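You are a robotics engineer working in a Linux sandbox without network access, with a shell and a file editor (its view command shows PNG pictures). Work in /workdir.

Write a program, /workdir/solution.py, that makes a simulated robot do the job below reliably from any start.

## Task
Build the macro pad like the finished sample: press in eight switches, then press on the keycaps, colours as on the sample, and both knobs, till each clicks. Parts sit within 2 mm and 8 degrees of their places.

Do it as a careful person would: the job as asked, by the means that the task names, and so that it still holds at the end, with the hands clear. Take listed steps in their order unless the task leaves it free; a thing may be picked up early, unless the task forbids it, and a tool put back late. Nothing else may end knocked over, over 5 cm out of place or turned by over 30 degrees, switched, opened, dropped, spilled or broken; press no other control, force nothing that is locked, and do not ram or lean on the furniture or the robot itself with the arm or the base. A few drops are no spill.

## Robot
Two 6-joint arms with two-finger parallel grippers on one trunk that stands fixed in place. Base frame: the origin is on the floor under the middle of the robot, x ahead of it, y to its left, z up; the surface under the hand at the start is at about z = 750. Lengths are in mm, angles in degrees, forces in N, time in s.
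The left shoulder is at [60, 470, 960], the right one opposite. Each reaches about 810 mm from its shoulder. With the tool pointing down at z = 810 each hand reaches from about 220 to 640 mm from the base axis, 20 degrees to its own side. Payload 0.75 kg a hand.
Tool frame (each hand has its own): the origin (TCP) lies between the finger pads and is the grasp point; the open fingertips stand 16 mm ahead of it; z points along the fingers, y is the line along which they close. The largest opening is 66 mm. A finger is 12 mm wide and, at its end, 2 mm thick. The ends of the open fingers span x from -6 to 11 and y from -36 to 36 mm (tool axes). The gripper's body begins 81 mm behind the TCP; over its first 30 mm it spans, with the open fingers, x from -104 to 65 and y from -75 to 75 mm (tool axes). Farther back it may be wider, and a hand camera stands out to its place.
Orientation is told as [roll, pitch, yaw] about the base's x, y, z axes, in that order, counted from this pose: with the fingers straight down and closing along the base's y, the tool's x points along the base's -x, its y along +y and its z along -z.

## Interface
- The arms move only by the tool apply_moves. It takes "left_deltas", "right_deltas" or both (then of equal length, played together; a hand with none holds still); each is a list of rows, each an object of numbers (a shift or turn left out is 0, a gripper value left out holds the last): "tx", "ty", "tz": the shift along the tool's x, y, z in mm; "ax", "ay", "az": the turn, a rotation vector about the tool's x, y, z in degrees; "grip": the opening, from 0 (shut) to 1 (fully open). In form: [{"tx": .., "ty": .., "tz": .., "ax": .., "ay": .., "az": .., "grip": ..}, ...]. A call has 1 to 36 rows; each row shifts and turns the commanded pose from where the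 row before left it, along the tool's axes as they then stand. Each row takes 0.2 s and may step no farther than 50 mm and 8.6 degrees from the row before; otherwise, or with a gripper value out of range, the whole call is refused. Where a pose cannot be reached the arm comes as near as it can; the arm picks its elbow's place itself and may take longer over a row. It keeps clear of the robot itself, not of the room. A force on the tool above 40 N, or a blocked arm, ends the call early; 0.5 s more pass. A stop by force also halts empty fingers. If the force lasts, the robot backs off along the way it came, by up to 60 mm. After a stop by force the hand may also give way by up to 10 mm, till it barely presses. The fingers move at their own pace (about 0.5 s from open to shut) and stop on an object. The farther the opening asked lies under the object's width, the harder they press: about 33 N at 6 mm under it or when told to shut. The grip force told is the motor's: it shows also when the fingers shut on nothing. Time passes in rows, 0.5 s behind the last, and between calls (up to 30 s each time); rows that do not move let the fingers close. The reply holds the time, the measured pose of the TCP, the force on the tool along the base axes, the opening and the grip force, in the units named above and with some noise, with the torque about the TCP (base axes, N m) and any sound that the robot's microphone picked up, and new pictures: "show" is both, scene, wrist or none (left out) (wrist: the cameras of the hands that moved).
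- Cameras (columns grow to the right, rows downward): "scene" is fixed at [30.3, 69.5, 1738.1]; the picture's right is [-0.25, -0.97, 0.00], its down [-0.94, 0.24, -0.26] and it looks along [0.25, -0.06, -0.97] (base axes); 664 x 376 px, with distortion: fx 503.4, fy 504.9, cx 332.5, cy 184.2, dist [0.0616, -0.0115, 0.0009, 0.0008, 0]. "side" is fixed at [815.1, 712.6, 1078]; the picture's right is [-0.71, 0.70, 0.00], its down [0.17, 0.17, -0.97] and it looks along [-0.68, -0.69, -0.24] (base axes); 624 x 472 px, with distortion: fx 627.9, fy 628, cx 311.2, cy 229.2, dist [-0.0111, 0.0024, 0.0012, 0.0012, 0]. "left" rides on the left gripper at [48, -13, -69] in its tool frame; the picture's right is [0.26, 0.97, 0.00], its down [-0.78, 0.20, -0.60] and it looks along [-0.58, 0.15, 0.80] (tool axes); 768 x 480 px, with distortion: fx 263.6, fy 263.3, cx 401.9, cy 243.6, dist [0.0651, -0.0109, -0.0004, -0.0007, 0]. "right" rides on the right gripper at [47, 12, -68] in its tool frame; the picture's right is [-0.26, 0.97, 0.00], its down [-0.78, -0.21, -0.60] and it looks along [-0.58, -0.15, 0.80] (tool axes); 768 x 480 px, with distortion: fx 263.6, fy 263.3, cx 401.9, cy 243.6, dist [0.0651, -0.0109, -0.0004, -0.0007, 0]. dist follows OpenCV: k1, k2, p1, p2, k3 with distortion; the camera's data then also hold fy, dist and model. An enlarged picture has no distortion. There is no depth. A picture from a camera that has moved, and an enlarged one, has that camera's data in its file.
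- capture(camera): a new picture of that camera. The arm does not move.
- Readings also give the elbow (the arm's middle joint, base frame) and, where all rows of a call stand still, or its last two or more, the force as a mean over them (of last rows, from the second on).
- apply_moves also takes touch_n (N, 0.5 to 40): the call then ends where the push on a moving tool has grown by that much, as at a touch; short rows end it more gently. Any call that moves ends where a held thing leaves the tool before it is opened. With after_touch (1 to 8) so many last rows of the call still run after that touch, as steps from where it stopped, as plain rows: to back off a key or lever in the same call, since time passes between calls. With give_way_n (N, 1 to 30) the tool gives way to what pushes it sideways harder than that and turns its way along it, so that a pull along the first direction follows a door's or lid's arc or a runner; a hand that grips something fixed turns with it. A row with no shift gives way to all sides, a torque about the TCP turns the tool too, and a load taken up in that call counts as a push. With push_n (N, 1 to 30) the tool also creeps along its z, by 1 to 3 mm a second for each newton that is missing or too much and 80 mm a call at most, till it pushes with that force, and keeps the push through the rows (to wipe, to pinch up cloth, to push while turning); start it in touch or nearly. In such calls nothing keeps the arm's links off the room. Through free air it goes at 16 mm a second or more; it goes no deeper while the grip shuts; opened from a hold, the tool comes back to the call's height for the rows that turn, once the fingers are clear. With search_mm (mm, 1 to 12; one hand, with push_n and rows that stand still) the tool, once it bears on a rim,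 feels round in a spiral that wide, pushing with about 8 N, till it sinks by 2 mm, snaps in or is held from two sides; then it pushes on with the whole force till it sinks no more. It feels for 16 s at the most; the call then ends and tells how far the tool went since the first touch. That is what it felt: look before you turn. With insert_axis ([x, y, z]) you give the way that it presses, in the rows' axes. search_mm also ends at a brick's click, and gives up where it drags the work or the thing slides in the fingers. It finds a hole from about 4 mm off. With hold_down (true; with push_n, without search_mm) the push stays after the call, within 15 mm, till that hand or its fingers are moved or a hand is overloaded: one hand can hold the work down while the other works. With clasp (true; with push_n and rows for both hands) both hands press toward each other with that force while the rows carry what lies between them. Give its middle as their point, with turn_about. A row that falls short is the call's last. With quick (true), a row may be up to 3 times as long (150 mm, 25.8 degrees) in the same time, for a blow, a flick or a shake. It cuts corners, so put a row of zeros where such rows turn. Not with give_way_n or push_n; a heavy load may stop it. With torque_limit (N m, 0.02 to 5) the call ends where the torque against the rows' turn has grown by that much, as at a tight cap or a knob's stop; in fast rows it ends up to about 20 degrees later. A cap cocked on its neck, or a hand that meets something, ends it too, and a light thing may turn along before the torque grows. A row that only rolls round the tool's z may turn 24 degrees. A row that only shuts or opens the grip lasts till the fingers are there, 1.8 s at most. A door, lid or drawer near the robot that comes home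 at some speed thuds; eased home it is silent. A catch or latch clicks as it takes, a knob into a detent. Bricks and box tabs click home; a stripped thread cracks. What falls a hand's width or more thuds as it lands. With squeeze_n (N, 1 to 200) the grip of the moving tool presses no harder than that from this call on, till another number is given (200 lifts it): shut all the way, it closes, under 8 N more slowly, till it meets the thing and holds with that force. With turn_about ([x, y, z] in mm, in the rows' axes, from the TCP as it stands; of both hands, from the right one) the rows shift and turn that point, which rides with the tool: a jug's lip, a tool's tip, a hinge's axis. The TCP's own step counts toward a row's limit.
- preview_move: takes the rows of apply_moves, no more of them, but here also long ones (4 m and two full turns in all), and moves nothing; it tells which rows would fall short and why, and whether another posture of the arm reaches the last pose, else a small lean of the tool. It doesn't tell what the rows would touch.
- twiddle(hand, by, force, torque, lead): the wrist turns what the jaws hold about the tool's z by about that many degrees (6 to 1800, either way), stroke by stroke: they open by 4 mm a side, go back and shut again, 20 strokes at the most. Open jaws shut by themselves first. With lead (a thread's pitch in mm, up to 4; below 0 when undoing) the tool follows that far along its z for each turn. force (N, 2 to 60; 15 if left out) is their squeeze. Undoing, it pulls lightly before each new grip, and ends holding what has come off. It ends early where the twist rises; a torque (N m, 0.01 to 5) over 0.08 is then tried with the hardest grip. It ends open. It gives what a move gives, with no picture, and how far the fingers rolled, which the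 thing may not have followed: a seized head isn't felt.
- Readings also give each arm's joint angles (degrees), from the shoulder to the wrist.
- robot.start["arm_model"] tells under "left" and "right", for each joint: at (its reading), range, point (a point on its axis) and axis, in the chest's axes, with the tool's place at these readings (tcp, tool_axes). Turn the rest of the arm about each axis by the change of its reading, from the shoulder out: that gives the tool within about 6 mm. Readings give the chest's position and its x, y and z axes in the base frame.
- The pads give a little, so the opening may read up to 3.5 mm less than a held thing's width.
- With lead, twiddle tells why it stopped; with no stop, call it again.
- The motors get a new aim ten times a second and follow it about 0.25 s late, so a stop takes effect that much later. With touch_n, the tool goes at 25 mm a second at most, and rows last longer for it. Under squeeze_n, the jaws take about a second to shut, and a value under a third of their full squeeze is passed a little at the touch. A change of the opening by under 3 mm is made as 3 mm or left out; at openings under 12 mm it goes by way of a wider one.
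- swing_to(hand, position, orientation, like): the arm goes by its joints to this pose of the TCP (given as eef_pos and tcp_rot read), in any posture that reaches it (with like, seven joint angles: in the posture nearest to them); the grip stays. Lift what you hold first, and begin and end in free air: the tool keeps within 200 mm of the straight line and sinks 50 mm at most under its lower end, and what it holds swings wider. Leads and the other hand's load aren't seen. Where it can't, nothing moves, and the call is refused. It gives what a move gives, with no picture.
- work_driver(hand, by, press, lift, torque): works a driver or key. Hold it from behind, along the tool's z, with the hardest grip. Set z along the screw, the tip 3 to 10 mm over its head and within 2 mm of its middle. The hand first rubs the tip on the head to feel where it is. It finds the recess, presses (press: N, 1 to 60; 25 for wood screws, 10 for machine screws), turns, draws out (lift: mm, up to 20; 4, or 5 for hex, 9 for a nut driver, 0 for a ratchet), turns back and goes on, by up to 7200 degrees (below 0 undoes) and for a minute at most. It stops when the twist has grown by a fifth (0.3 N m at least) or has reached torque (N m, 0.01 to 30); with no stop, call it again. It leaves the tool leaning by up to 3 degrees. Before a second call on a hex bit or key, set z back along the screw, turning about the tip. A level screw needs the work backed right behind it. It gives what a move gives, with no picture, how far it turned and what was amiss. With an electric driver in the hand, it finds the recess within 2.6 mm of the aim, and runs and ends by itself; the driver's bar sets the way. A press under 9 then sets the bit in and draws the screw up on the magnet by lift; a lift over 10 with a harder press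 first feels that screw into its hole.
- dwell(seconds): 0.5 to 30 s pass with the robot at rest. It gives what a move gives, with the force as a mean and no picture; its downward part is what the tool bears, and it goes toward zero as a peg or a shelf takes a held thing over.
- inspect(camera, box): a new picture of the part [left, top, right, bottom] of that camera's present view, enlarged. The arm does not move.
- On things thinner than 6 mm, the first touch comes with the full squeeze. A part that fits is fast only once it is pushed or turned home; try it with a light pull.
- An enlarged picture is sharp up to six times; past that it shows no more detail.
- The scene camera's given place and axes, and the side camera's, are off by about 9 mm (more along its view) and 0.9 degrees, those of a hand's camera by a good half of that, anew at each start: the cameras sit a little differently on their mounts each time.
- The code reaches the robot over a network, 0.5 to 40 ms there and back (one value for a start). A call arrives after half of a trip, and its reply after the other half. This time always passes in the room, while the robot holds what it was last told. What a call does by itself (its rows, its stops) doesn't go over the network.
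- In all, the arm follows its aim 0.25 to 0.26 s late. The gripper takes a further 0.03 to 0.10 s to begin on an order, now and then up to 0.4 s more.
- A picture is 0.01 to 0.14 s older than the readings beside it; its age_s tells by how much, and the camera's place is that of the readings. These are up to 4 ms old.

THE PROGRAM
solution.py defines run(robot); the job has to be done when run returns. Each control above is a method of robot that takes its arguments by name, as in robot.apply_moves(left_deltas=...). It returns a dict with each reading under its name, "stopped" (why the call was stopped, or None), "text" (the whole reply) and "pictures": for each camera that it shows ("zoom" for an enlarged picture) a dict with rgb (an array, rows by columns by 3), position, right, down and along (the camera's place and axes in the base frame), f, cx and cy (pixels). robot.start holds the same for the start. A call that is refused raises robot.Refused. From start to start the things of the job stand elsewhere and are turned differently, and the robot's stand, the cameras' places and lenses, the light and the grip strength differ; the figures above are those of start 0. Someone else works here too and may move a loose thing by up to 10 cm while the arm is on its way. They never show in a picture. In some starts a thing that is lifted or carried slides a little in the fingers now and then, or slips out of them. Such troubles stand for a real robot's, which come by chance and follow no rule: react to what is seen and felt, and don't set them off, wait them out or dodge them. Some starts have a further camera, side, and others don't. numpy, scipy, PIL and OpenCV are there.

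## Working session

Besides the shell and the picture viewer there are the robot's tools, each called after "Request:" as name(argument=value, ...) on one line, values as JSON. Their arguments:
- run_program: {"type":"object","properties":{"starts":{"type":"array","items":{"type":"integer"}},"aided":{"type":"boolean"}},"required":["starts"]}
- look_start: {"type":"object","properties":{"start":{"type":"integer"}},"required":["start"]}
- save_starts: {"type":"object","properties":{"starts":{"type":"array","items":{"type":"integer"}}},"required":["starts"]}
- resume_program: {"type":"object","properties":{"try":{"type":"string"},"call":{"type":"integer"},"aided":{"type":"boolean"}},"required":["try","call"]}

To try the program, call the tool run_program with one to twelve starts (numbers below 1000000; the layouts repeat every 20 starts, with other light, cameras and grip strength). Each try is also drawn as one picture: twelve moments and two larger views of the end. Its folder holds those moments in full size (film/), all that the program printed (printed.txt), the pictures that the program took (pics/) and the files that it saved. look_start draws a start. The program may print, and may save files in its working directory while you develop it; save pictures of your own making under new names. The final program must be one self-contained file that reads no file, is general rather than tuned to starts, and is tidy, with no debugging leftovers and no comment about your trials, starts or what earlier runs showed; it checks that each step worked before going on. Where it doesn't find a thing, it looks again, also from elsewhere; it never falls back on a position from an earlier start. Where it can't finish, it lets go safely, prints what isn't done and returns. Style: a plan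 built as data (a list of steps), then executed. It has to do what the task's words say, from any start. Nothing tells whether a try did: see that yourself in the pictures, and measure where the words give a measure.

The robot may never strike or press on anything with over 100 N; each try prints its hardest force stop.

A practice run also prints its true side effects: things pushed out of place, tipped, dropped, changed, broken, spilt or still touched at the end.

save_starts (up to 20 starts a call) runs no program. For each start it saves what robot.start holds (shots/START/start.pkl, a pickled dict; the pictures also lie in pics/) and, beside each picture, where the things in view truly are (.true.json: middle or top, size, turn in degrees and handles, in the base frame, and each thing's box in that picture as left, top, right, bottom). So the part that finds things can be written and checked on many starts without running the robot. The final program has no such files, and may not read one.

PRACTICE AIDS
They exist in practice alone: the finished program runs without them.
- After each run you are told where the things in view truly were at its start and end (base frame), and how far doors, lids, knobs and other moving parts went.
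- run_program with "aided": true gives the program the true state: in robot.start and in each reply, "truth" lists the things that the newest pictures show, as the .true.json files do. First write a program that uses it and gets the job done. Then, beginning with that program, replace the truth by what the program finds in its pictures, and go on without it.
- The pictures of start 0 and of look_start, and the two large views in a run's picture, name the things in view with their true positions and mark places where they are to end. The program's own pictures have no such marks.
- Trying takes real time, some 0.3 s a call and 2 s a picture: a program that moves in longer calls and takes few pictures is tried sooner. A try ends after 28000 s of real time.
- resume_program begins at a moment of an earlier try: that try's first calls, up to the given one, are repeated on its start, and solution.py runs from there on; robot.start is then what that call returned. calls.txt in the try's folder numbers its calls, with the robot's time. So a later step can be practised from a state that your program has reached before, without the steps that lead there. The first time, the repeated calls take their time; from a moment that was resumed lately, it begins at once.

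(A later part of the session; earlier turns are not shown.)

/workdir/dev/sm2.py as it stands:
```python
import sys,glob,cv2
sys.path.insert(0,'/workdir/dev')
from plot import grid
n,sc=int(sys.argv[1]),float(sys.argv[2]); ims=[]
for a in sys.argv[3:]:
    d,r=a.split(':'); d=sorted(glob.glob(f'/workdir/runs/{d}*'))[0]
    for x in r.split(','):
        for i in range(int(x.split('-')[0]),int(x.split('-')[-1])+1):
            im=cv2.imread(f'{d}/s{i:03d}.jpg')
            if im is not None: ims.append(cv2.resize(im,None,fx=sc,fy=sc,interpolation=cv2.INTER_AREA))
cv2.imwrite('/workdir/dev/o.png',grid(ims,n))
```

```bash
cd /workdir && for s in 2 0; do echo "=== $s"; awk '/DROPPING/{f=1} f' runs/034_start$s/log.txt | grep "DROPPING\|^press home\|^PICK\|^PUT\|held \| id .* t[0-9]*[0-9][0-9] \|^spots" | grep -v "dropped on purpose" | awk '!/ id /||($5>0.45)' | cut -c1-125 | head -110; done
```

```text
=== 2
DROPPING switch 2 [358. 140. 831.]
  snap 41 id switch 0.50 v1.00 [227. 202. 757.] t102 at [233. 204. 759.] fl 750.0
  snap 44 id switch 0.49 v0.75 [433. 103. 773.] t71 at [445. 106. 777.] fl 768.0
  snap 50 id switch 0.46 v1.00 [430. 104. 776.] t156 at [422. 102. 777.] fl 768.0
  snap 51 id cap 0.49 v0.91 [423. 101. 779.] t11 at [422. 102. 777.] fl 778.0
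  snap 53 id cap 0.50 v1.00 [397. 148. 780.] t19 at [396. 154. 777.] fl 778.0
  snap 54 id switch 0.54 v1.00 [382.  96. 771.] t176 at [376.  95. 777.] fl 768.0
  snap 55 id cap 0.48 v1.00 [380.  98. 779.] t27 at [376.  95. 777.] fl 778.0
  snap 56 id switch 0.64 v1.00 [376. 135. 772.] t178 at [366. 130. 777.] fl 768.0
  snap 85 id switch 0.66 v1.00 [228. 203. 760.] t103 at [236. 204. 759.] fl 750.0
PICK switch [454.1 416.4 752.6] yaw 54 tilt 0 by left lean 0 yaw 54 strain 0.0 t 320.6 call 218
   held 14.6 [ 1.  -0.  -0.1] t 334.4
press home switch 2: the part doesn't sit in switch 2
  snap 104 id switch 0.52 v1.00 [382.  96. 774.] t179 at [378.  97. 777.] fl 768.0
  snap 106 id switch 0.56 v1.00 [378. 115. 773.] t160 at [375. 115. 777.] fl 768.0
  snap 107 id cap 0.48 v1.00 [381. 113. 773.] t25 at [375. 115. 777.] fl 778.0
  snap 131 id switch 0.66 v1.00 [436. 104. 771.] t179 at [430. 101. 777.] fl 768.0
  snap 135 id switch 0.67 v1.00 [382.  96. 773.] t178 at [378.  93. 777.] fl 768.0
  snap 136 id switch 0.66 v1.00 [382.  96. 774.] t176 at [378.  93. 777.] fl 778.0
  snap 141 id switch 0.68 v1.00 [380. 115. 774.] t177 at [368. 110. 777.] fl 768.0
  snap 142 id switch 0.68 v1.00 [380. 115. 774.] t177 at [368. 110. 777.] fl 778.0
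  snap 172 id cap 0.51 v1.00 [374. 138. 776.] t26 at [375. 137. 777.] fl 768.0
  snap 176 id cap 0.55 v1.00 [400. 154. 770.] t18 at [393. 153. 777.] fl 768.0
PICK switch [250.2 155.7 752.2] yaw -0 tilt 0 by left lean 0 yaw 180 strain 0.0 t 518.0 call 314
   held 14.6 [-1.   0.  -1.5] t 556.9
press home switch 2: something is in the left hand's way
PUT [249. 156. 768.] lean 1 part [250.5 156.  749.8] yaw 180 tilt 0 t 570.5
  snap 190 id switch 0.70 v1.00 [381. 135. 770.] t13 at [379. 135. 777.] fl 768.0
  snap 191 id switch 0.70 v1.00 [381. 135. 770.] t13 at [379. 135. 777.] fl 778.0
spots [(0.6, [501.0, 136.0]), (0.8, [304.0, 185.0]), (0.8, [305.0, 144.0]), (1.2, [304.0, 213.0]), (2.1, [433.0, 217.0])]
PICK switch [380.6 134.5 769.6] yaw 19 tilt 13 by left lean 8 yaw -71 strain 53.1 t 599.5 call 362
   held 14.6 [-0.8  1.5 -1.9] t 610.7
PUT [503. 139. 773.] lean 8 part [500.1 137.5 754.8] yaw 150 tilt 13 t 610.7
PICK switch [498.3 139.2 752.8] yaw 60 tilt 0 by left lean 0 yaw -120 strain 0.0 t 624.9 call 382
   held 14.6 [-0.   0.1 -0.7] t 641.5
PICK switch [494.3 408.  755.1] yaw 2 tilt 0 by left lean 0 yaw 2 strain 0.0 t 669.8 call 421
   held 14.6 [ 0.1 -0.  -0.1] t 681.2
PICK switch [512.2 359.  751.7] yaw 25 tilt 0 by left lean 0 yaw 25 strain 0.0 t 713.1 call 456
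   held 14.6 [ 1.  -0.1 -0.7] t 730.2
PICK switch [338.8 455.9 754.2] yaw -14 tilt 0 by left lean 0 yaw -14 strain 0.0 t 756.1 call 490
   held 14.6 [0.6 0.  0.1] t 767.4
DROPPING switch 5 [420. 349. 829.]
  snap 229 id switch 0.70 v1.00 [413. 444. 760.] t103 at [413. 454. 759.] fl 750.0
PICK switch [239.7  90.2 752.3] yaw 40 tilt 0 by left lean 8 yaw 40 strain 1.5 t 782.9 call 520
   held 14.6 [-0.3 -0.1  0. ] t 794.9
PICK switch [247.9 160.6 749. ] yaw 179 tilt 0 by left lean 0 yaw 179 strain 0.0 t 828.0 call 560
   held 14.8 [-1.5  0.   0.1] t 845.6
spots [(0.4, [336.0, 217.0]), (0.5, [260.0, 299.0]), (0.8, [282.0, 327.0]), (1.0, [311.0, 321.0]), (1.1, [259.0, 167.0])]
PICK switch [227.7 202.6 759.6] yaw 89 tilt 103 by left lean 34 yaw -1 strain 11.6 t 881.9 call 599
   held 14.8 [ 8.8 -0.  -3.6] t 896.2
PUT [339. 223. 774.] lean 42 part [335.7 217.  758. ] yaw -30 tilt 27 t 896.2
PICK switch [334.4 222.1 751.4] yaw 58 tilt 0 by left lean 0 yaw 58 strain 0.0 t 912.0 call 620
   held 14.6 [-0.3 -0.1  0.4] t 922.9
DROPPING switch 7 [399. 160. 829.]
  snap 285 id switch 0.64 v1.00 [427.  82. 779.] t102 at [426.  73. 777.] fl 768.0
  snap 286 id switch 0.64 v1.00 [427.  82. 779.] t102 at [426.  73. 777.] fl 778.0
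spots [(7.7, [316.0, 109.0]), (9.7, [308.0, 2.0]), (10.0, [308.0, -42.0]), (10.2, [333.0, 44.0]), (10.2, [308.0, -23.0])]
PICK switch [427.1  82.2 778.6] yaw -22 tilt 102 by right lean 34 yaw -112 strain 12.5 t 990.8 call 670
   held 12.5 [10.8 -0.  -4.6] t 1009.3
PUT [316. 103. 774.] lean 42 part [316.  107.6 757.3] yaw 180 tilt 26 t 1009.3
PICK switch [317.5 108.9 751.5] yaw 0 tilt 0 by left lean 0 yaw 0 strain 0.0 t 1030.9 call 695
   held 14.6 [ 0.  -0.1  0.3] t 1048.2
spots [(0.1, [441.0, 407.0]), (0.2, [325.0, 409.0]), (0.4, [393.0, 412.0]), (2.8, [318.0, 350.0]), (9.0, [446.0, 227.0])]
PICK switch [413.1 444.2 759.9] yaw -169 tilt 103 by left lean 34 yaw 101 strain 11.5 t 1090.4 call 745
press home switch 8: the switch isn't where it was seen
  snap 306 id switch 0.60 v1.00 [413. 444. 760.] t103 at [412. 453. 759.] fl 750.0
spots [(0.1, [441.0, 406.0]), (0.1, [485.0, 315.0]), (0.2, [466.0, 322.0]), (0.2, [323.0, 408.0]), (0.4, [383.0, 414.0])]
PICK switch [412.8 444.1 760.2] yaw -169 tilt 103 by left lean 34 yaw 101 strain 11.4 t 1113.2 call 766
   held 14.8 [10.  0. -6.] t 1137.5
PUT [485. 321. 774.] lean 42 part [485.  317.1 758.9] yaw -1 tilt 27 t 1137.5
PICK switch [481.9 325.5 752.1] yaw -3 tilt 0 by left lean 0 yaw -3 strain 0.0 t 1153.9 call 795
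   held 14.6 [-0.6 -0.  -1.3] t 1163.9
PICK cap [269.8 -87.8 754.3] yaw 71 tilt 0 by left lean 8 yaw 71 strain 2.8 t 1193.5 call 829
   held 16.4 [-0.8 -0.  -0.6] t 1208.9
PICK cap [482.4 249.3 750.6] yaw 48 tilt 0 by left lean 0 yaw -132 strain 0.0 t 1227.8 call 858
   held 16.4 [0.8 0.  0.5] t 1251.8
DROPPING cap 2 [403. 153. 829.]
  snap 332 id cap 0.59 v1.00 [403. 159. 770.] t179 at [403. 161. 777.] fl 768.0
PICK cap [402.5 159.2 769.7] yaw -5 tilt 0 by left lean 0 yaw -5 strain 0.0 t 1276.3 call 902
   held 16.6 [-0.1 -0.  -0.8] t 1296.2
PICK cap [250.7  -1.3 755.7] yaw 29 tilt 0 by left lean 0 yaw -151 strain 0.0 t 1309.1 call 927
   held 16.9 [-0.8  0.  -0.4] t 1320.8
spots [(0.1, [295.0, -6.0]), (1.4, [260.0, 59.0]), (9.1, [330.0, 49.0]), (13.5, [346.0, 22.0]), (33.5, [353.0, -160.0])]
PICK cap [ 343.8 -200.3  749.4] yaw 46 tilt 0 by right lean 0 yaw 46 strain 0.0 t 1341.9 call 953
   held 16.9 [-0.3 -0.  -1.5] t 1358.3
PUT [292.  -5. 768.] lean 0 part [294.8  -5.9 751.5] yaw 150 tilt 1 t 1358.3
PICK cap [293.9  -7.9 754.7] yaw 150 tilt 0 by left lean 0 yaw -120 strain 0.0 t 1368.8 call 971
   held 16.6 [-0.3  0.  -0.5] t 1389.2
DROPPING cap 4 [360.  62. 828.]
  snap 368 id cap 0.74 v1.00 [317.  83. 762.] t180 at [315.  84. 759.] fl 750.0
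spots [(0.1, [294.0, -4.0]), (1.4, [259.0, 58.0]), (9.6, [330.0, 49.0]), (13.2, [346.0, 22.0]), (24.9, [344.0, -46.0])]
PICK cap [ 261.5 -200.9  750.6] yaw 55 tilt 0 by right lean 0 yaw 55 strain 0.0 t 1413.8 call 1010
   held 16.4 [ 0.2 -0.  -0.2] t 1429.0
PUT [291.  -3. 768.] lean 0 part [294.2  -4.1 750.2] yaw 150 tilt 1 t 1429.0
PICK cap [293.9  -4.5 755.6] yaw 150 tilt 0 by left lean 0 yaw -120 strain 0.0 t 1438.9 call 1027
   held 16.4 [-0.6  0.  -0. ] t 1461.4
spots [(0.2, [266.0, 168.0]), (0.2, [265.0, 142.0]), (0.3, [262.0, 198.0]), (0.3, [258.0, 108.0]), (0.7, [305.0, 131.0])]
PICK cap [316.8  83.3 762.1] yaw 75 tilt 180 by left lean 34 yaw -105 strain 11.8 t 1485.0 call 1060
   held 16.9 [ 4.9 -0.1 -9.7] t 1500.3
PUT [263. 111. 773.] lean 42 part [259.4 109.2 764.3] yaw 30 tilt 103 t 1500.3
  snap 381 id cap 0.62 v1.00 [260. 112. 761.] t101 at [256. 109. 759.] fl 750.0
spots [(0.2, [267.0, 168.0]), (0.2, [264.0, 202.0]), (0.6, [308.0, 123.0]), (0.7, [337.0, 216.0]), (1.3, [295.0, -6.0])]
PICK cap [260.1 111.8 760.8] yaw -59 tilt 101 by left lean 0 yaw -149 strain 40.1 t 1519.1 call 1083
   held 16.6 [ 0.9  0.  -9.7] t 1537.9
PUT [270. 168. 772.] lean 0 part [266.1 168.1 762.7] yaw 90 tilt 100 t 1537.9
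  snap 386 id cap 0.61 v1.00 [262. 172. 761.] t100 at [268. 172. 759.] fl 750.0
spots [(0.5, [337.0, 216.0]), (0.6, [268.0, 216.0]), (0.9, [299.0, 331.0]), (1.3, [306.0, 185.0]), (1.6, [253.0, 300.0])]
PICK cap [261.9 172.4 760.6] yaw 91 tilt 100 by left lean 34 yaw 1 strain 11.1 t 1554.0 call 1108
   held 16.9 [ 6.6  0.  -6.8] t 1567.9
PUT [340. 222. 773.] lean 42 part [337.6 217.3 761. ] yaw -31 tilt 23 t 1567.9
=== 0
DROPPING switch 2 [484. 131. 830.]
PICK switch [447.6 220.3 753.6] yaw 11 tilt 0 by left lean 0 yaw 11 strain 0.0 t 181.0 call 183
   held 14.3 [-1.3 -0.  -1.2] t 196.9
PICK switch [473.8 324.  753.1] yaw 16 tilt 0 by left lean 0 yaw 16 strain 0.0 t 224.9 call 219
   held 14.3 [ 0.1  0.  -0.3] t 236.2
PICK switch [263.  430.8 754.3] yaw 20 tilt 0 by left lean 0 yaw 110 strain 0.0 t 271.6 call 256
   held 14.3 [ 0.1 -0.1 -0.2] t 294.1
PICK switch [254.7 283.  752.8] yaw 28 tilt 0 by left lean 0 yaw -152 strain 0.0 t 333.8 call 305
   held 14.3 [-0.8  0.2 -0.5] t 354.3
DROPPING switch 5 [332. 223. 830.]
PICK switch [316.6 357.5 752.4] yaw 25 tilt 0 by left lean 0 yaw 25 strain 0.0 t 419.0 call 362
   held 14.3 [-0.3 -0.1 -1.2] t 437.7
PICK switch [233.  379.3 750.9] yaw 21 tilt 0 by left lean 8 yaw 21 strain 1.7 t 491.8 call 420
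   held 14.3 [ 1.9 -0.1  0.4] t 502.2
PICK switch [517.   60.6 752.8] yaw 74 tilt 0 by left lean -15 yaw -16 strain 5.3 t 545.4 call 466
   held 14.3 [ 0.3 -0.   0.4] t 563.7
DROPPING switch 7 [480.  92. 830.]
  snap 138 id switch 0.65 v1.00 [447. 106. 773.] t179 at [445. 104. 777.] fl 768.0
  snap 147 id switch 0.58 v1.00 [488.  90. 761.] t103 at [484.  96. 759.] fl 750.0
  snap 196 id switch 0.67 v1.00 [447. 106. 771.] t176 at [442. 104. 777.] fl 768.0
  snap 198 id switch 0.63 v1.00 [444. 126. 770.] t178 at [433. 122. 777.] fl 768.0
spots [(0.4, [462.0, 245.0]), (0.7, [314.0, 94.0]), (0.9, [312.0, 188.0]), (5.6, [513.0, 73.0]), (7.8, [508.0, 114.0])]
PICK switch [488.3  89.9 760.9] yaw -130 tilt 103 by left lean 0 yaw -40 strain 72.3 t 705.6 call 558
   held 14.3 [ -3.7   0.  -11.5] t 736.0
PUT [465. 245. 772.] lean 0 part [465.7 244.7 764.5] yaw -90 tilt 103 t 736.0
  snap 225 id cap 0.53 v1.00 [612. 273. 749.] t23 at [615. 274. 759.] fl 750.0
  snap 226 id switch 0.47 v1.00 [460. 241. 760.] t103 at [450. 242. 759.] fl 750.0
  snap 240 id switch 0.54 v1.00 [462. 242. 752.] t107 at [452. 241. 759.] fl 750.0
spots [(0.5, [459.0, 328.0]), (1.3, [313.0, 323.0]), (1.5, [487.0, 224.0]), (2.0, [313.0, 350.0]), (2.6, [314.0, 278.0])]
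PICK switch [461.7 242.1 751.5] yaw -88 tilt 107 by left lean 34 yaw -178 strain 14.6 t 823.8 call 635
press home switch 7: the switch isn't where it was seen
  snap 265 id switch 0.47 v1.00 [459. 241. 761.] t103 at [452. 243. 759.] fl 750.0
  snap 289 id switch 0.50 v1.00 [462. 242. 753.] t107 at [453. 240. 759.] fl 750.0
  snap 309 id cap 0.46 v1.00 [ 426. -189.  753.] t17 at [ 421. -198.  759.] fl 750.0
  snap 313 id cap 0.56 v0.25 [521. 134. 753.] t30 at [518. 140. 759.] fl 750.0
  snap 315 id cap 0.50 v1.00 [562.  81. 750.] t14 at [558.  73. 759.] fl 750.0
  snap 319 id cap 0.49 v1.00 [649. 272. 749.] t16 at [646. 269. 759.] fl 750.0
  snap 320 id cap 0.56 v1.00 [615. 307. 756.] t22 at [621. 304. 759.] fl 750.0
  snap 321 id cap 0.47 v1.00 [646. 300. 752.] t21 at [649. 300. 759.] fl 750.0
  snap 322 id cap 0.58 v1.00 [616. 273. 746.] t25 at [617. 273. 759.] fl 750.0
  snap 323 id cap 0.48 v1.00 [620. 290. 755.] t28 at [623. 288. 759.] fl 750.0
  snap 332 id cap 0.53 v0.63 [554. 434. 754.] t13 at [549. 436. 759.] fl 750.0
  snap 351 id switch 0.49 v1.00 [444. 105. 771.] t156 at [443. 102. 777.] fl 768.0
  snap 357 id cap 0.54 v1.00 [649. 300. 756.] t29 at [649. 300. 759.] fl 750.0
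  snap 387 id cap 0.49 v1.00 [ 537. -398.  760.] t27 at [ 534. -408.  759.] fl 750.0
  snap 394 id cap 0.64 v0.36 [ 519. -334.  752.] t11 at [ 513. -333.  759.] fl 750.0
  snap 435 id cap 0.48 v1.00 [645. 272. 748.] t20 at [645. 272. 759.] fl 750.0
  snap 436 id cap 0.49 v1.00 [613. 275. 750.] t15 at [617. 275. 759.] fl 750.0
  snap 437 id cap 0.49 v0.84 [617. 294. 744.] t16 at [623. 290. 759.] fl 750.0
  snap 438 id cap 0.57 v0.81 [650. 309. 751.] t27 at [649. 300. 759.] fl 750.0
  snap 443 id switch 0.46 v1.00 [459. 242. 758.] t102 at [452. 245. 759.] fl 750.0
  snap 471 id cap 0.55 v1.00 [355. 262. 756.] t17 at [351. 264. 759.] fl 750.0
  snap 479 id switch 0.48 v1.00 [459. 242. 762.] t103 at [453. 242. 759.] fl 750.0
  snap 480 id cap 0.62 v1.00 [511. 535. 762.] t25 at [515. 539. 759.] fl 750.0
  snap 483 id cap 0.58 v1.00 [654. 298. 745.] t18 at [649. 300. 759.] fl 750.0
  snap 485 id cap 0.57 v1.00 [519. 567. 761.] t25 at [519. 562. 759.] fl 750.0
  snap 487 id cap 0.62 v1.00 [517. 546. 749.] t11 at [519. 539. 759.] fl 750.0
  snap 491 id cap 0.51 v1.00 [542. 536. 764.] t22 at [544. 542. 759.] fl 750.0
  snap 502 id switch 0.46 v1.00 [459. 241. 759.] t98 at [453. 241. 759.] fl 750.0
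  snap 517 id cap 0.48 v1.00 [614. 303. 759.] t19 at [619. 304. 759.] fl 750.0
  snap 521 id cap 0.47 v1.00 [ 466. -422.  746.] t26 at [ 469. -418.  759.] fl 750.0
  snap 528 id switch 0.47 v1.00 [ 791. -151.  760.] t139 at [ 784. -162.  759.] fl 750.0
  snap 553 id cap 0.46 v1.00 [ 439. -186.  751.] t16 at [ 441. -194.  759.] fl 750.0
  snap 558 id cap 0.46 v1.00 [ 435. -126.  761.] t14 at [ 442. -120.  759.] fl 750.0
  snap 560 id switch 0.50 v1.00 [459. 242. 759.] t102 at [445. 238. 759.] fl 750.0
  snap 572 id switch 0.49 v1.00 [441. 106. 771.] t147 at [438. 105. 777.] fl 768.0
  snap 573 id switch 0.57 v1.00 [438. 107. 779.] t157 at [438. 105. 777.] fl 778.0
  snap 602 id cap 0.54 v1.00 [821. -49. 757.] t38 at [823. -64. 759.] fl 750.0
  snap 603 id cap 0.55 v1.00 [793. -53. 755.] t41 at [790. -65. 759.] fl 750.0
  snap 609 id cap 0.46 v1.00 [647. 278. 754.] t23 at [645. 267. 759.] fl 750.0
  snap 611 id cap 0.46 v1.00 [620. 282. 748.] t23 at [623. 286. 759.] fl 750.0
  snap 620 id switch 0.51 v1.00 [460. 242. 762.] t103 at [448. 239. 759.] fl 750.0
  snap 629 id switch 0.68 v1.00 [460. 241. 758.] t103 at [451. 240. 759.] fl 750.0
spots [(0.5, [459.0, 327.0]), (1.2, [488.0, 220.0]), (1.2, [491.0, 198.0]), (1.3, [313.0, 323.0]), (2.2, [313.0, 350.0])]
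PICK switch [459.8 240.6 757.7] yaw -89 tilt 103 by left lean 34 yaw -179 strain 12.2 t 1640.5 call 1068
press home switch 7: the switch isn't where it was seen
  snap 645 id switch 0.46 v1.00 [459. 241. 761.] t103 at [452. 243. 759.] fl 750.0
  snap 655 id cap 0.53 v1.00 [614. 274. 750.] t20 at [616. 273. 759.] fl 750.0
  snap 656 id switch 0.51 v1.00 [460. 241. 761.] t103 at [450. 241. 759.] fl 750.0
  snap 671 id switch 0.53 v1.00 [463. 243. 748.] t107 at [452. 240. 759.] fl 750.0
spots [(1.3, [487.0, 222.0]), (1.3, [457.0, 330.0]), (1.3, [491.0, 200.0]), (1.5, [312.0, 325.0]), (2.2, [312.0, 351.0])]
PICK switch [463.4 242.7 747.9] yaw -89 tilt 107 by left lean 0 yaw 1 strain 40.1 t 1739.9 call 1125
   held 14.3 [ -5.1  -0.2 -10.7] t 1752.5
PUT [490. 222. 772.] lean 0 part [492.1 221.4 763.7] yaw -89 tilt 118 t 1752.5
  snap 697 id switch 0.54 v1.00 [483. 224. 760.] t103 at [476. 226. 759.] fl 750.0
  snap 711 id cap 0.58 v0.45 [554.  94. 755.] t26 at [558.  97. 759.] fl 750.0
spots [(0.2, [460.0, 324.0]), (1.0, [435.0, 226.0]), (1.2, [451.0, 263.0]), (2.8, [486.0, 192.0]), (3.2, [314.0, 321.0])]
PICK switch [483.1 224.3 760.5] yaw -92 tilt 103 by left lean -42 yaw -2 strain 23.5 t 1845.8 call 1184
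press home switch 7: the switch isn't where it was seen
  snap 756 id cap 0.51 v1.00 [611. 274. 754.] t10 at [616. 273. 759.] fl 750.0
  snap 758 id cap 0.49 v1.00 [647. 301. 752.] t15 at [649. 301. 759.] fl 750.0
  snap 759 id switch 0.47 v1.00 [484. 224. 760.] t103 at [475. 225. 759.] fl 750.0
  snap 768 id switch 0.55 v1.00 [487. 226. 750.] t107 at [478. 224. 759.] fl 750.0
spots [(0.2, [460.0, 325.0]), (1.0, [435.0, 227.0]), (1.2, [451.0, 263.0]), (2.4, [313.0, 324.0]), (2.6, [486.0, 193.0])]
PICK switch [487.3 225.7 750.2] yaw -91 tilt 107 by left lean -42 yaw -1 strain 27.7 t 1935.7 call 1240
press home switch 7: the switch isn't where it was seen
  snap 794 id switch 0.49 v1.00 [483. 224. 761.] t103 at [477. 227. 759.] fl 750.0
  snap 804 id cap 0.55 v1.00 [612. 273. 749.] t19 at [616. 273. 759.] fl 750.0
  snap 808 id switch 0.48 v1.00 [484. 224. 760.] t103 at [475. 224. 759.] fl 750.0
  snap 810 id cap 0.48 v0.49 [557.  91. 751.] t26 at [559.  95. 759.] fl 750.0
  snap 819 id switch 0.55 v1.00 [487. 225. 752.] t107 at [477. 225. 759.] fl 750.0
spots [(0.4, [459.0, 327.0]), (1.0, [435.0, 227.0]), (2.3, [452.0, 253.0]), (2.7, [314.0, 322.0]), (2.9, [486.0, 193.0])]
PICK switch [486.6 225.5 751.8] yaw -91 tilt 107 by left lean -42 yaw -1 strain 27.2 t 2031.6 call 1299
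press home switch 7: the switch isn't where it was seen
  snap 846 id switch 0.52 v1.00 [483. 224. 760.] t103 at [476. 227. 759.] fl 750.0
  snap 855 id cap 0.51 v1.00 [613. 273. 747.] t19 at [616. 273. 759.] fl 750.0
  snap 857 id cap 0.47 v1.00 [648. 272. 752.] t22 at [648. 270. 759.] fl 750.0
  snap 859 id switch 0.50 v1.00 [484. 224. 760.] t103 at [475. 225. 759.] fl 750.0
  snap 861 id cap 0.48 v0.53 [554.  94. 757.] t26 at [557.  96. 759.] fl 750.0
  snap 869 id switch 0.53 v1.00 [487. 226. 750.] t107 at [477. 225. 759.] fl 750.0
```

```bash
cd /workdir && grep -n "confirm switch" runs/034_start0/log.txt | tail -12 | cut -c1-160; python3 dev/sm2.py 4 0.5 034_start0:147,226,240,629,697,768,$(grep "confirm switch" runs/034_start0/log.txt | tail -9 | head -6 | awk '{printf "%s,", $2}' | sed 's/,$//')
```

```text
271:  snap 110 confirm switch 0.70 v1.00 [233.1 380.  748.2] yaw 21 tilt 0 moved [ 0.1  0.7 -2.6 -0.1  0.   0. ] t 495.7
303:  snap 121 confirm switch 0.71 v1.00 [517.4  59.6 750.1] yaw 74 tilt 0 moved [ 0.3 -1.  -2.7 -0.2  0.1 -0. ] t 549.5
400:  snap 202 confirm switch 0.67 v1.00 [489.3  90.1 758.3] yaw -130 tilt 103 moved [ 1.   0.2 -2.6  0.1  0.   0.2] t 708.1
469:  snap 255 confirm switch 0.31 v1.00 [459.9 240.  749.9] yaw -89 tilt 104 moved [-1.8 -2.1 -1.6 -2.   2.8 -0.5] t 830.0
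907:  snap 635 confirm switch 0.36 v1.00 [459.5 241.3 757.1] yaw -89 tilt 102 moved [-0.3  0.7 -0.6 -0.6  0.2  0. ] t 1646.5
968:  snap 686 confirm switch 0.47 v1.00 [462.1 242.1 756. ] yaw -88 tilt 112 moved [-1.3 -0.6  8.   2.  -4.5  0.8] t 1741.9
1029:  snap 736 confirm switch 0.40 v1.00 [484.6 225.3 759. ] yaw -92 tilt 103 moved [ 1.5  1.  -1.5  0.2  0.   0. ] t 1849.7
1086:  snap 783 confirm switch 0.34 v1.00 [487.1 225.8 755.9] yaw -91 tilt 107 moved [-0.2  0.1  5.7 -1.5  0.2 -0.2] t 1939.5
1148:  snap 835 confirm switch 0.35 v1.00 [487.  225.7 755.9] yaw -91 tilt 107 moved [ 0.4  0.2  4.1 -1.8 -0.2 -0.4] t 2035.5
1207:  snap 884 confirm switch 0.33 v1.00 [487.1 225.7 756.1] yaw -91 tilt 107 moved [ 0.  -0.2  6.2 -1.5  0.3 -0.5] t 2120.5
1266:  snap 933 confirm switch 0.45 v1.00 [484.1 224.8 758.1] yaw -91 tilt 103 moved [ 0.6  0.4 -1.9 -0.5  0.3  0.1] t 2204.2
1661:  snap 1271 confirm switch 0.39 v1.00 [461.4 328.1 758. ] yaw -90 tilt 102 moved [ 0.4  0.9 -3.   0.3  0.4  0.2] t 2987.0
```

View /workdir/dev/o.png

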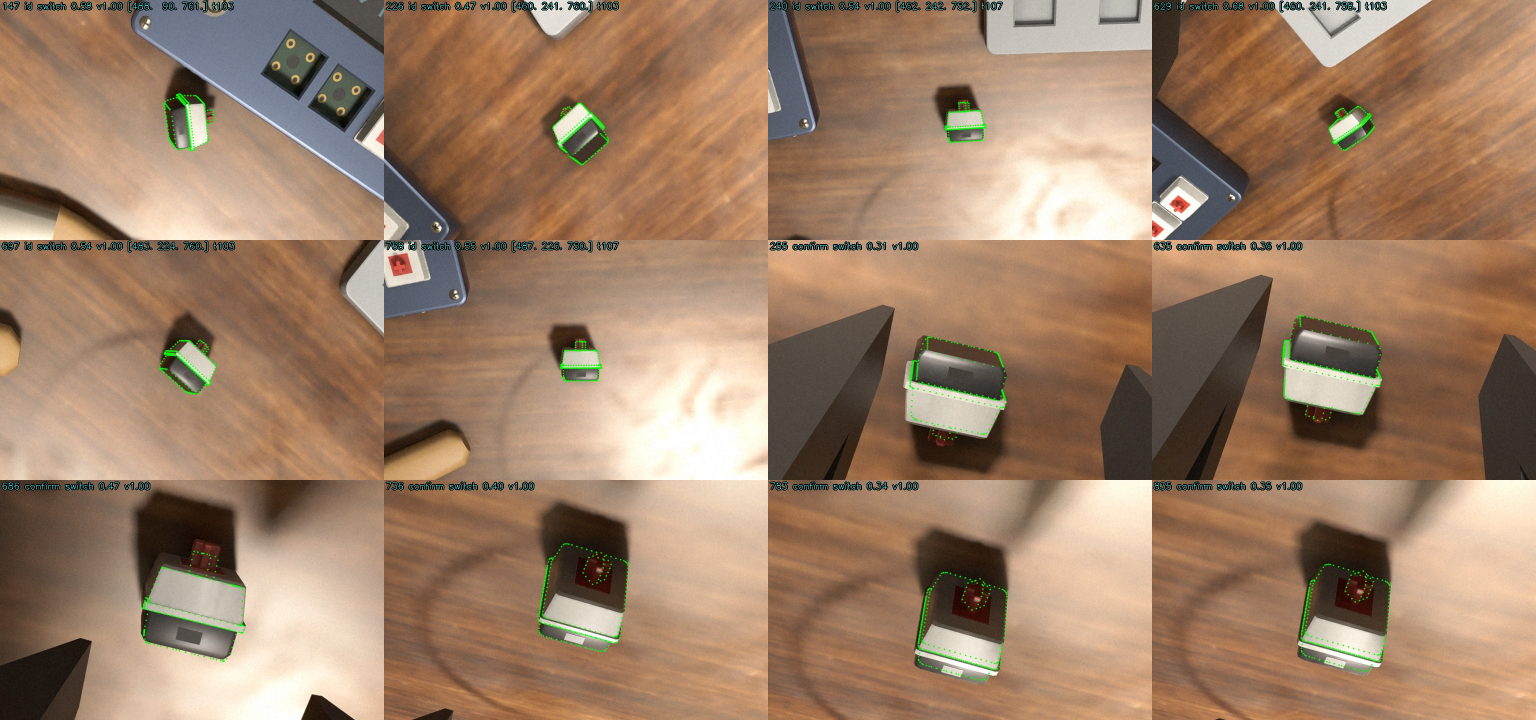

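```bash
cd /workdir && cat src/20_shapes.py
```

```text
# ---------------------------------------------------------------- shapes of the things (mm)

DESK = 750.0
PLATE_HEIGHT = 18.0
CASE_HALF = np.array([64.0, 46.0])
PITCH = 19.05
KEYS = [np.array([-45.0 + PITCH * i, y]) for y in (-27.0, 27.0) for i in range(4)]
SHAFTS = [np.array([45.0, y]) for y in (-24.0, 24.0)]
ANY, BRIGHT, DARK, RED, BLUE = range(5)  # how the inner side of an edge differs from the outer one


def stands(T):
    """Whether a part is upright, or at most leans."""
    return angle(T[:3, 2], UP) < 42


def is_plumb(T):
    return angle(T[:3, 2], UP) < 10


def settled(shape, T):
    """The pose of a part that lies about: if it seems nearly plumb, it is so exactly."""
    if not is_plumb(T):
        return T
    return flat_pose(apply(T, shape.centre), yaw_of(T)) @ pose(-shape.centre)


def ring(half, radius, z, centre=(0, 0), steps=5):
    """Corners of a rounded rectangle, anticlockwise."""
    t = np.radians(np.arange(4)[:, None] * 90 + np.linspace(0, 90, steps)).ravel()
    corner = np.repeat([[1, 1], [-1, 1], [-1, -1], [1, -1]], steps, 0) * (np.asarray(half) - radius)
    return np.c_[corner + radius * np.c_[np.cos(t), np.sin(t)] + centre, np.full(len(t), z)]


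def circle(radius, z, centre=(0, 0), steps=32):
    t = np.arange(steps) * 2 * np.pi / steps
    return np.c_[radius * np.c_[np.cos(t), np.sin(t)] + centre, np.full(steps, z)]


def edges(loop, kind=ANY, step=1.0, margin=0.0):
    """Samples along a closed loop. Each row: point, tangent, kind of edge."""
    span = np.roll(loop, -1, 0) - loop
    length = np.linalg.norm(span, axis=1)
    keep = length > 2 * margin + 0.25
    loop, span, length = loop[keep], span[keep], length[keep]
    count = np.maximum(1, np.round((length - 2 * margin) / step)).astype(int)
    side = np.repeat(np.arange(len(loop)), count)
    share = (np.arange(len(side)) - (np.cumsum(count) - count)[side] + 0.5) / count[side]
    tangent = unit(span)[side]
    along = margin + share * (length[side] - 2 * margin)
    return np.c_[loop[side] + tangent * along[:, None], tangent, np.full(len(side), kind)]


class Solid:
    """A convex body."""

    def __init__(self, *loops):
        self.corners = np.vstack(loops)
        self.planes = np.unique(ConvexHull(self.corners).equations.round(4), axis=0)

    def hides(self, points, eye, margin):
        """Which points have this body, grown by margin, between them and the eye."""
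        depth = margin - self.planes[:, 3] - points @ self.planes[:, :3].T
        rate = (eye - points) @ self.planes[:, :3].T
        cut = depth / np.where(abs(rate) < 1e-9, 1e-9, rate)
        return np.where(rate < 0, cut, 0).max(1) < np.where(rate > 0, cut, 1).min(1)

    def distance(self, points):
        """About how far the points lie outside."""
        return (points @ self.planes[:, :3].T + self.planes[:, 3]).max(-1)

    def outline(self, eye, step=1.0):
        """Edge samples along the silhouette, anticlockwise as seen from the eye."""
        axes = rot_between(UP, unit(eye - self.corners.mean(0)))
        rays = (self.corners - eye) @ axes
        flat = (1000 * rays[:, :2] / -rays[:, 2:]).astype(np.float32)
        return edges(self.corners[cv2.convexHull(flat, returnPoints=False).ravel()], ANY, step)


@dataclass(eq=False)
class Shape:
    name: str
    solids: list  # the bodies that it is made of
    creases: np.ndarray  # edge samples that are fixed on it
    outlined: list = field(default_factory=list)  # the bodies whose silhouettes count as edges
    lowest: float = -np.inf  # edges below this z don't count
    fallen: np.ndarray = None  # the creases that count instead if it doesn't stand upright

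    def __post_init__(self):
        self.corners = np.vstack([s.corners for s in self.solids])
        self.hull = Solid(self.corners)
        self.height = self.corners[:, 2].max()
        self.centre = (self.corners.min(0) + self.corners.max(0)) / 2

    def hides(self, points, eye, margin):
        return np.any([s.hides(points, eye, margin) for s in self.solids], axis=0)

    def samples(self, T, eye):
        """The edge samples, in its own frame, that an eye sees if it is at the pose T."""
        eye = apply(inv(T), eye)
        creases, outlined = (self.creases, self.outlined) if self.fallen is None or stands(T) \
            else (self.fallen, self.solids)
        rows = np.vstack([creases] + [s.outline(eye) for s in outlined])
        rows = rows[rows[:, 2] > self.lowest]
        return rows[~self.hides(rows[:, :3], eye, -0.08)]


def make_switch():
    base = Solid(ring(6.3, 0.8, 0.0), ring(6.85, 0.8, 0.9), ring(6.95, 0.5, 5.0))
    flange = Solid(ring(7.8, 0.8, 5.0), ring(7.8, 0.8, 6.0))
    top = Solid(ring(7.35, 0.8, 6.0), ring(6.5, 1.0, 11.15), ring(6.08, 0.8, 11.58))
    bars = [Solid(ring(h, 0.1, 11.6, steps=2), ring(h, 0.1, 15.17, steps=2)) for h in ((2.0, 0.66), (0.66, 2.0))]
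    creases = np.vstack([
        edges(ring(3.32, 0, 11.6), RED, 0.5, 0.4),
        edges(ring(6.08, 0.8, 11.58), BRIGHT, 1.2, 0.3),
        edges(ring(6.5, 1.0, 11.15), ANY, 1.2, 0.3),
        edges(ring(7.8, 0.8, 6.0), ANY, 1.0, 0.3),
        edges(ring(7.8, 0.8, 5.0), BRIGHT, 1.2, 0.3)])
    fallen = np.vstack([edges(ring(6.3, 0.8, 0.0), ANY, 1.5, 0.3), edges(ring(7.8, 0.8, 5.0), BRIGHT, 0.4, 0.3)])
    return Shape("switch", [base, flange, top] + bars, creases, bars, fallen=fallen)


def make_cap():
    body = Solid(ring(9.0, 1.08, 0.0), ring(8.82, 1.08, 2.47), ring(7.25, 1.95, 10.87))
    top = edges(ring(7.25, 1.95, 10.87))
    rim = np.vstack([edges(ring(7.8, 0.4, 0.0)[::-1], DARK), edges(ring(9.0, 1.08, 0.0), ANY, 2.0)])
    return Shape("cap", [body], top, [body], fallen=np.vstack([top, rim]))


def make_knob():
    body = Solid(circle(9.5, 0.0), circle(10.0, 0.6), circle(10.0, 15.0), circle(9.04, 16.0))
    top = np.vstack([edges(circle(9.04, 16.0, steps=48)), edges(circle(10.0, 15.0))])
    bore = np.vstack([edges(circle(9.4, -0.01, steps=48)), edges(circle(4.15, 0.0), ANY, 0.4)])
    return Shape("knob", [body], top, [body], fallen=np.vstack([top, bore]))


def make_case():
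    """Its origin is the middle of the plate's top; x points to the knobs' end."""
    body = Solid(ring(CASE_HALF, 4.0, -PLATE_HEIGHT), ring(CASE_HALF, 4.0, -0.8), ring(CASE_HALF - 0.8, 3.5, -0.01))
    shafts = [Solid(circle(3.0, 0.0, c, 12), circle(3.0, 11.6, c, 12), circle(2.4, 12.0, c, 12)) for c in SHAFTS]
    creases = [edges(ring((35.0, 10.0), 0, 0.0, (-16.42, 0)), ANY, 2.0, 1.0),
               edges(ring(CASE_HALF - 0.3, 4.0, -0.35), BLUE, 4.0, 1.0)]
    creases += [edges(ring(7.75, 0, 0.0, c), DARK, 2.2, 1.0) for c in KEYS]
    creases += [edges(circle(5.5, 1.5, c, 16), ANY, 3.0) for c in SHAFTS]
    creases += [edges(circle(1.95, 0.05, (x, y), 8), ANY, 3.0) for x in (-59.55, 59.55) for y in (-41.5, 41.5)]
    return Shape("case", [body] + shafts, np.vstack(creases))


def make_sample():
    """The case with all its caps and knobs on."""
    tops = [Solid(apply(seat, shape.corners)) for shape in (CAP, KNOB) for seat in SEATS[shape]]
    return Shape("sample", CASE.solids + tops, CASE.creases[CASE.creases[:, 6] != DARK],
                 [top for top in tops if top.corners[:, 0].max() > 40])


SWITCH, CAP, KNOB, CASE = make_switch(), make_cap(), make_knob(), make_case()
SEATS = {SWITCH: [pose([*c, -5.0]) for c in KEYS], CAP: [pose([*c, 5.3]) for c in KEYS],
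         KNOB: [pose([*c, 2.0]) for c in SHAFTS]}
SAMPLE = make_sample()
PLATE = Shape("plate", CASE.solids[:1], CASE.creases)


def finger(side, opening):
    """The last 14 mm of one finger, in the tool's frame."""
    tip = np.array([[7.85, 0, 16], [7.85, 1.53, 16], [-2.14, 1.53, 16], [-2.14, 0, 16]])
    slope = np.array([[0.15, 0.09, -1], [0.19, 0.46, -1], [-0.34, 0.46, -1], [-0.34, 0.09, -1]])
    return (np.vstack([tip, tip + 45 * slope]) + [0, opening / 2 - 0.09, 0]) * [1, side, 1]


def make_fingers(opening):
    """Both fingers, in the tool's frame. Only their ends have edges, as they bulge farther up."""
    bodies = [Solid(finger(side, opening)) for side in (-1, 1)]
    return Shape("fingers", bodies, np.zeros((0, 7)), bodies, lowest=2.0)
```

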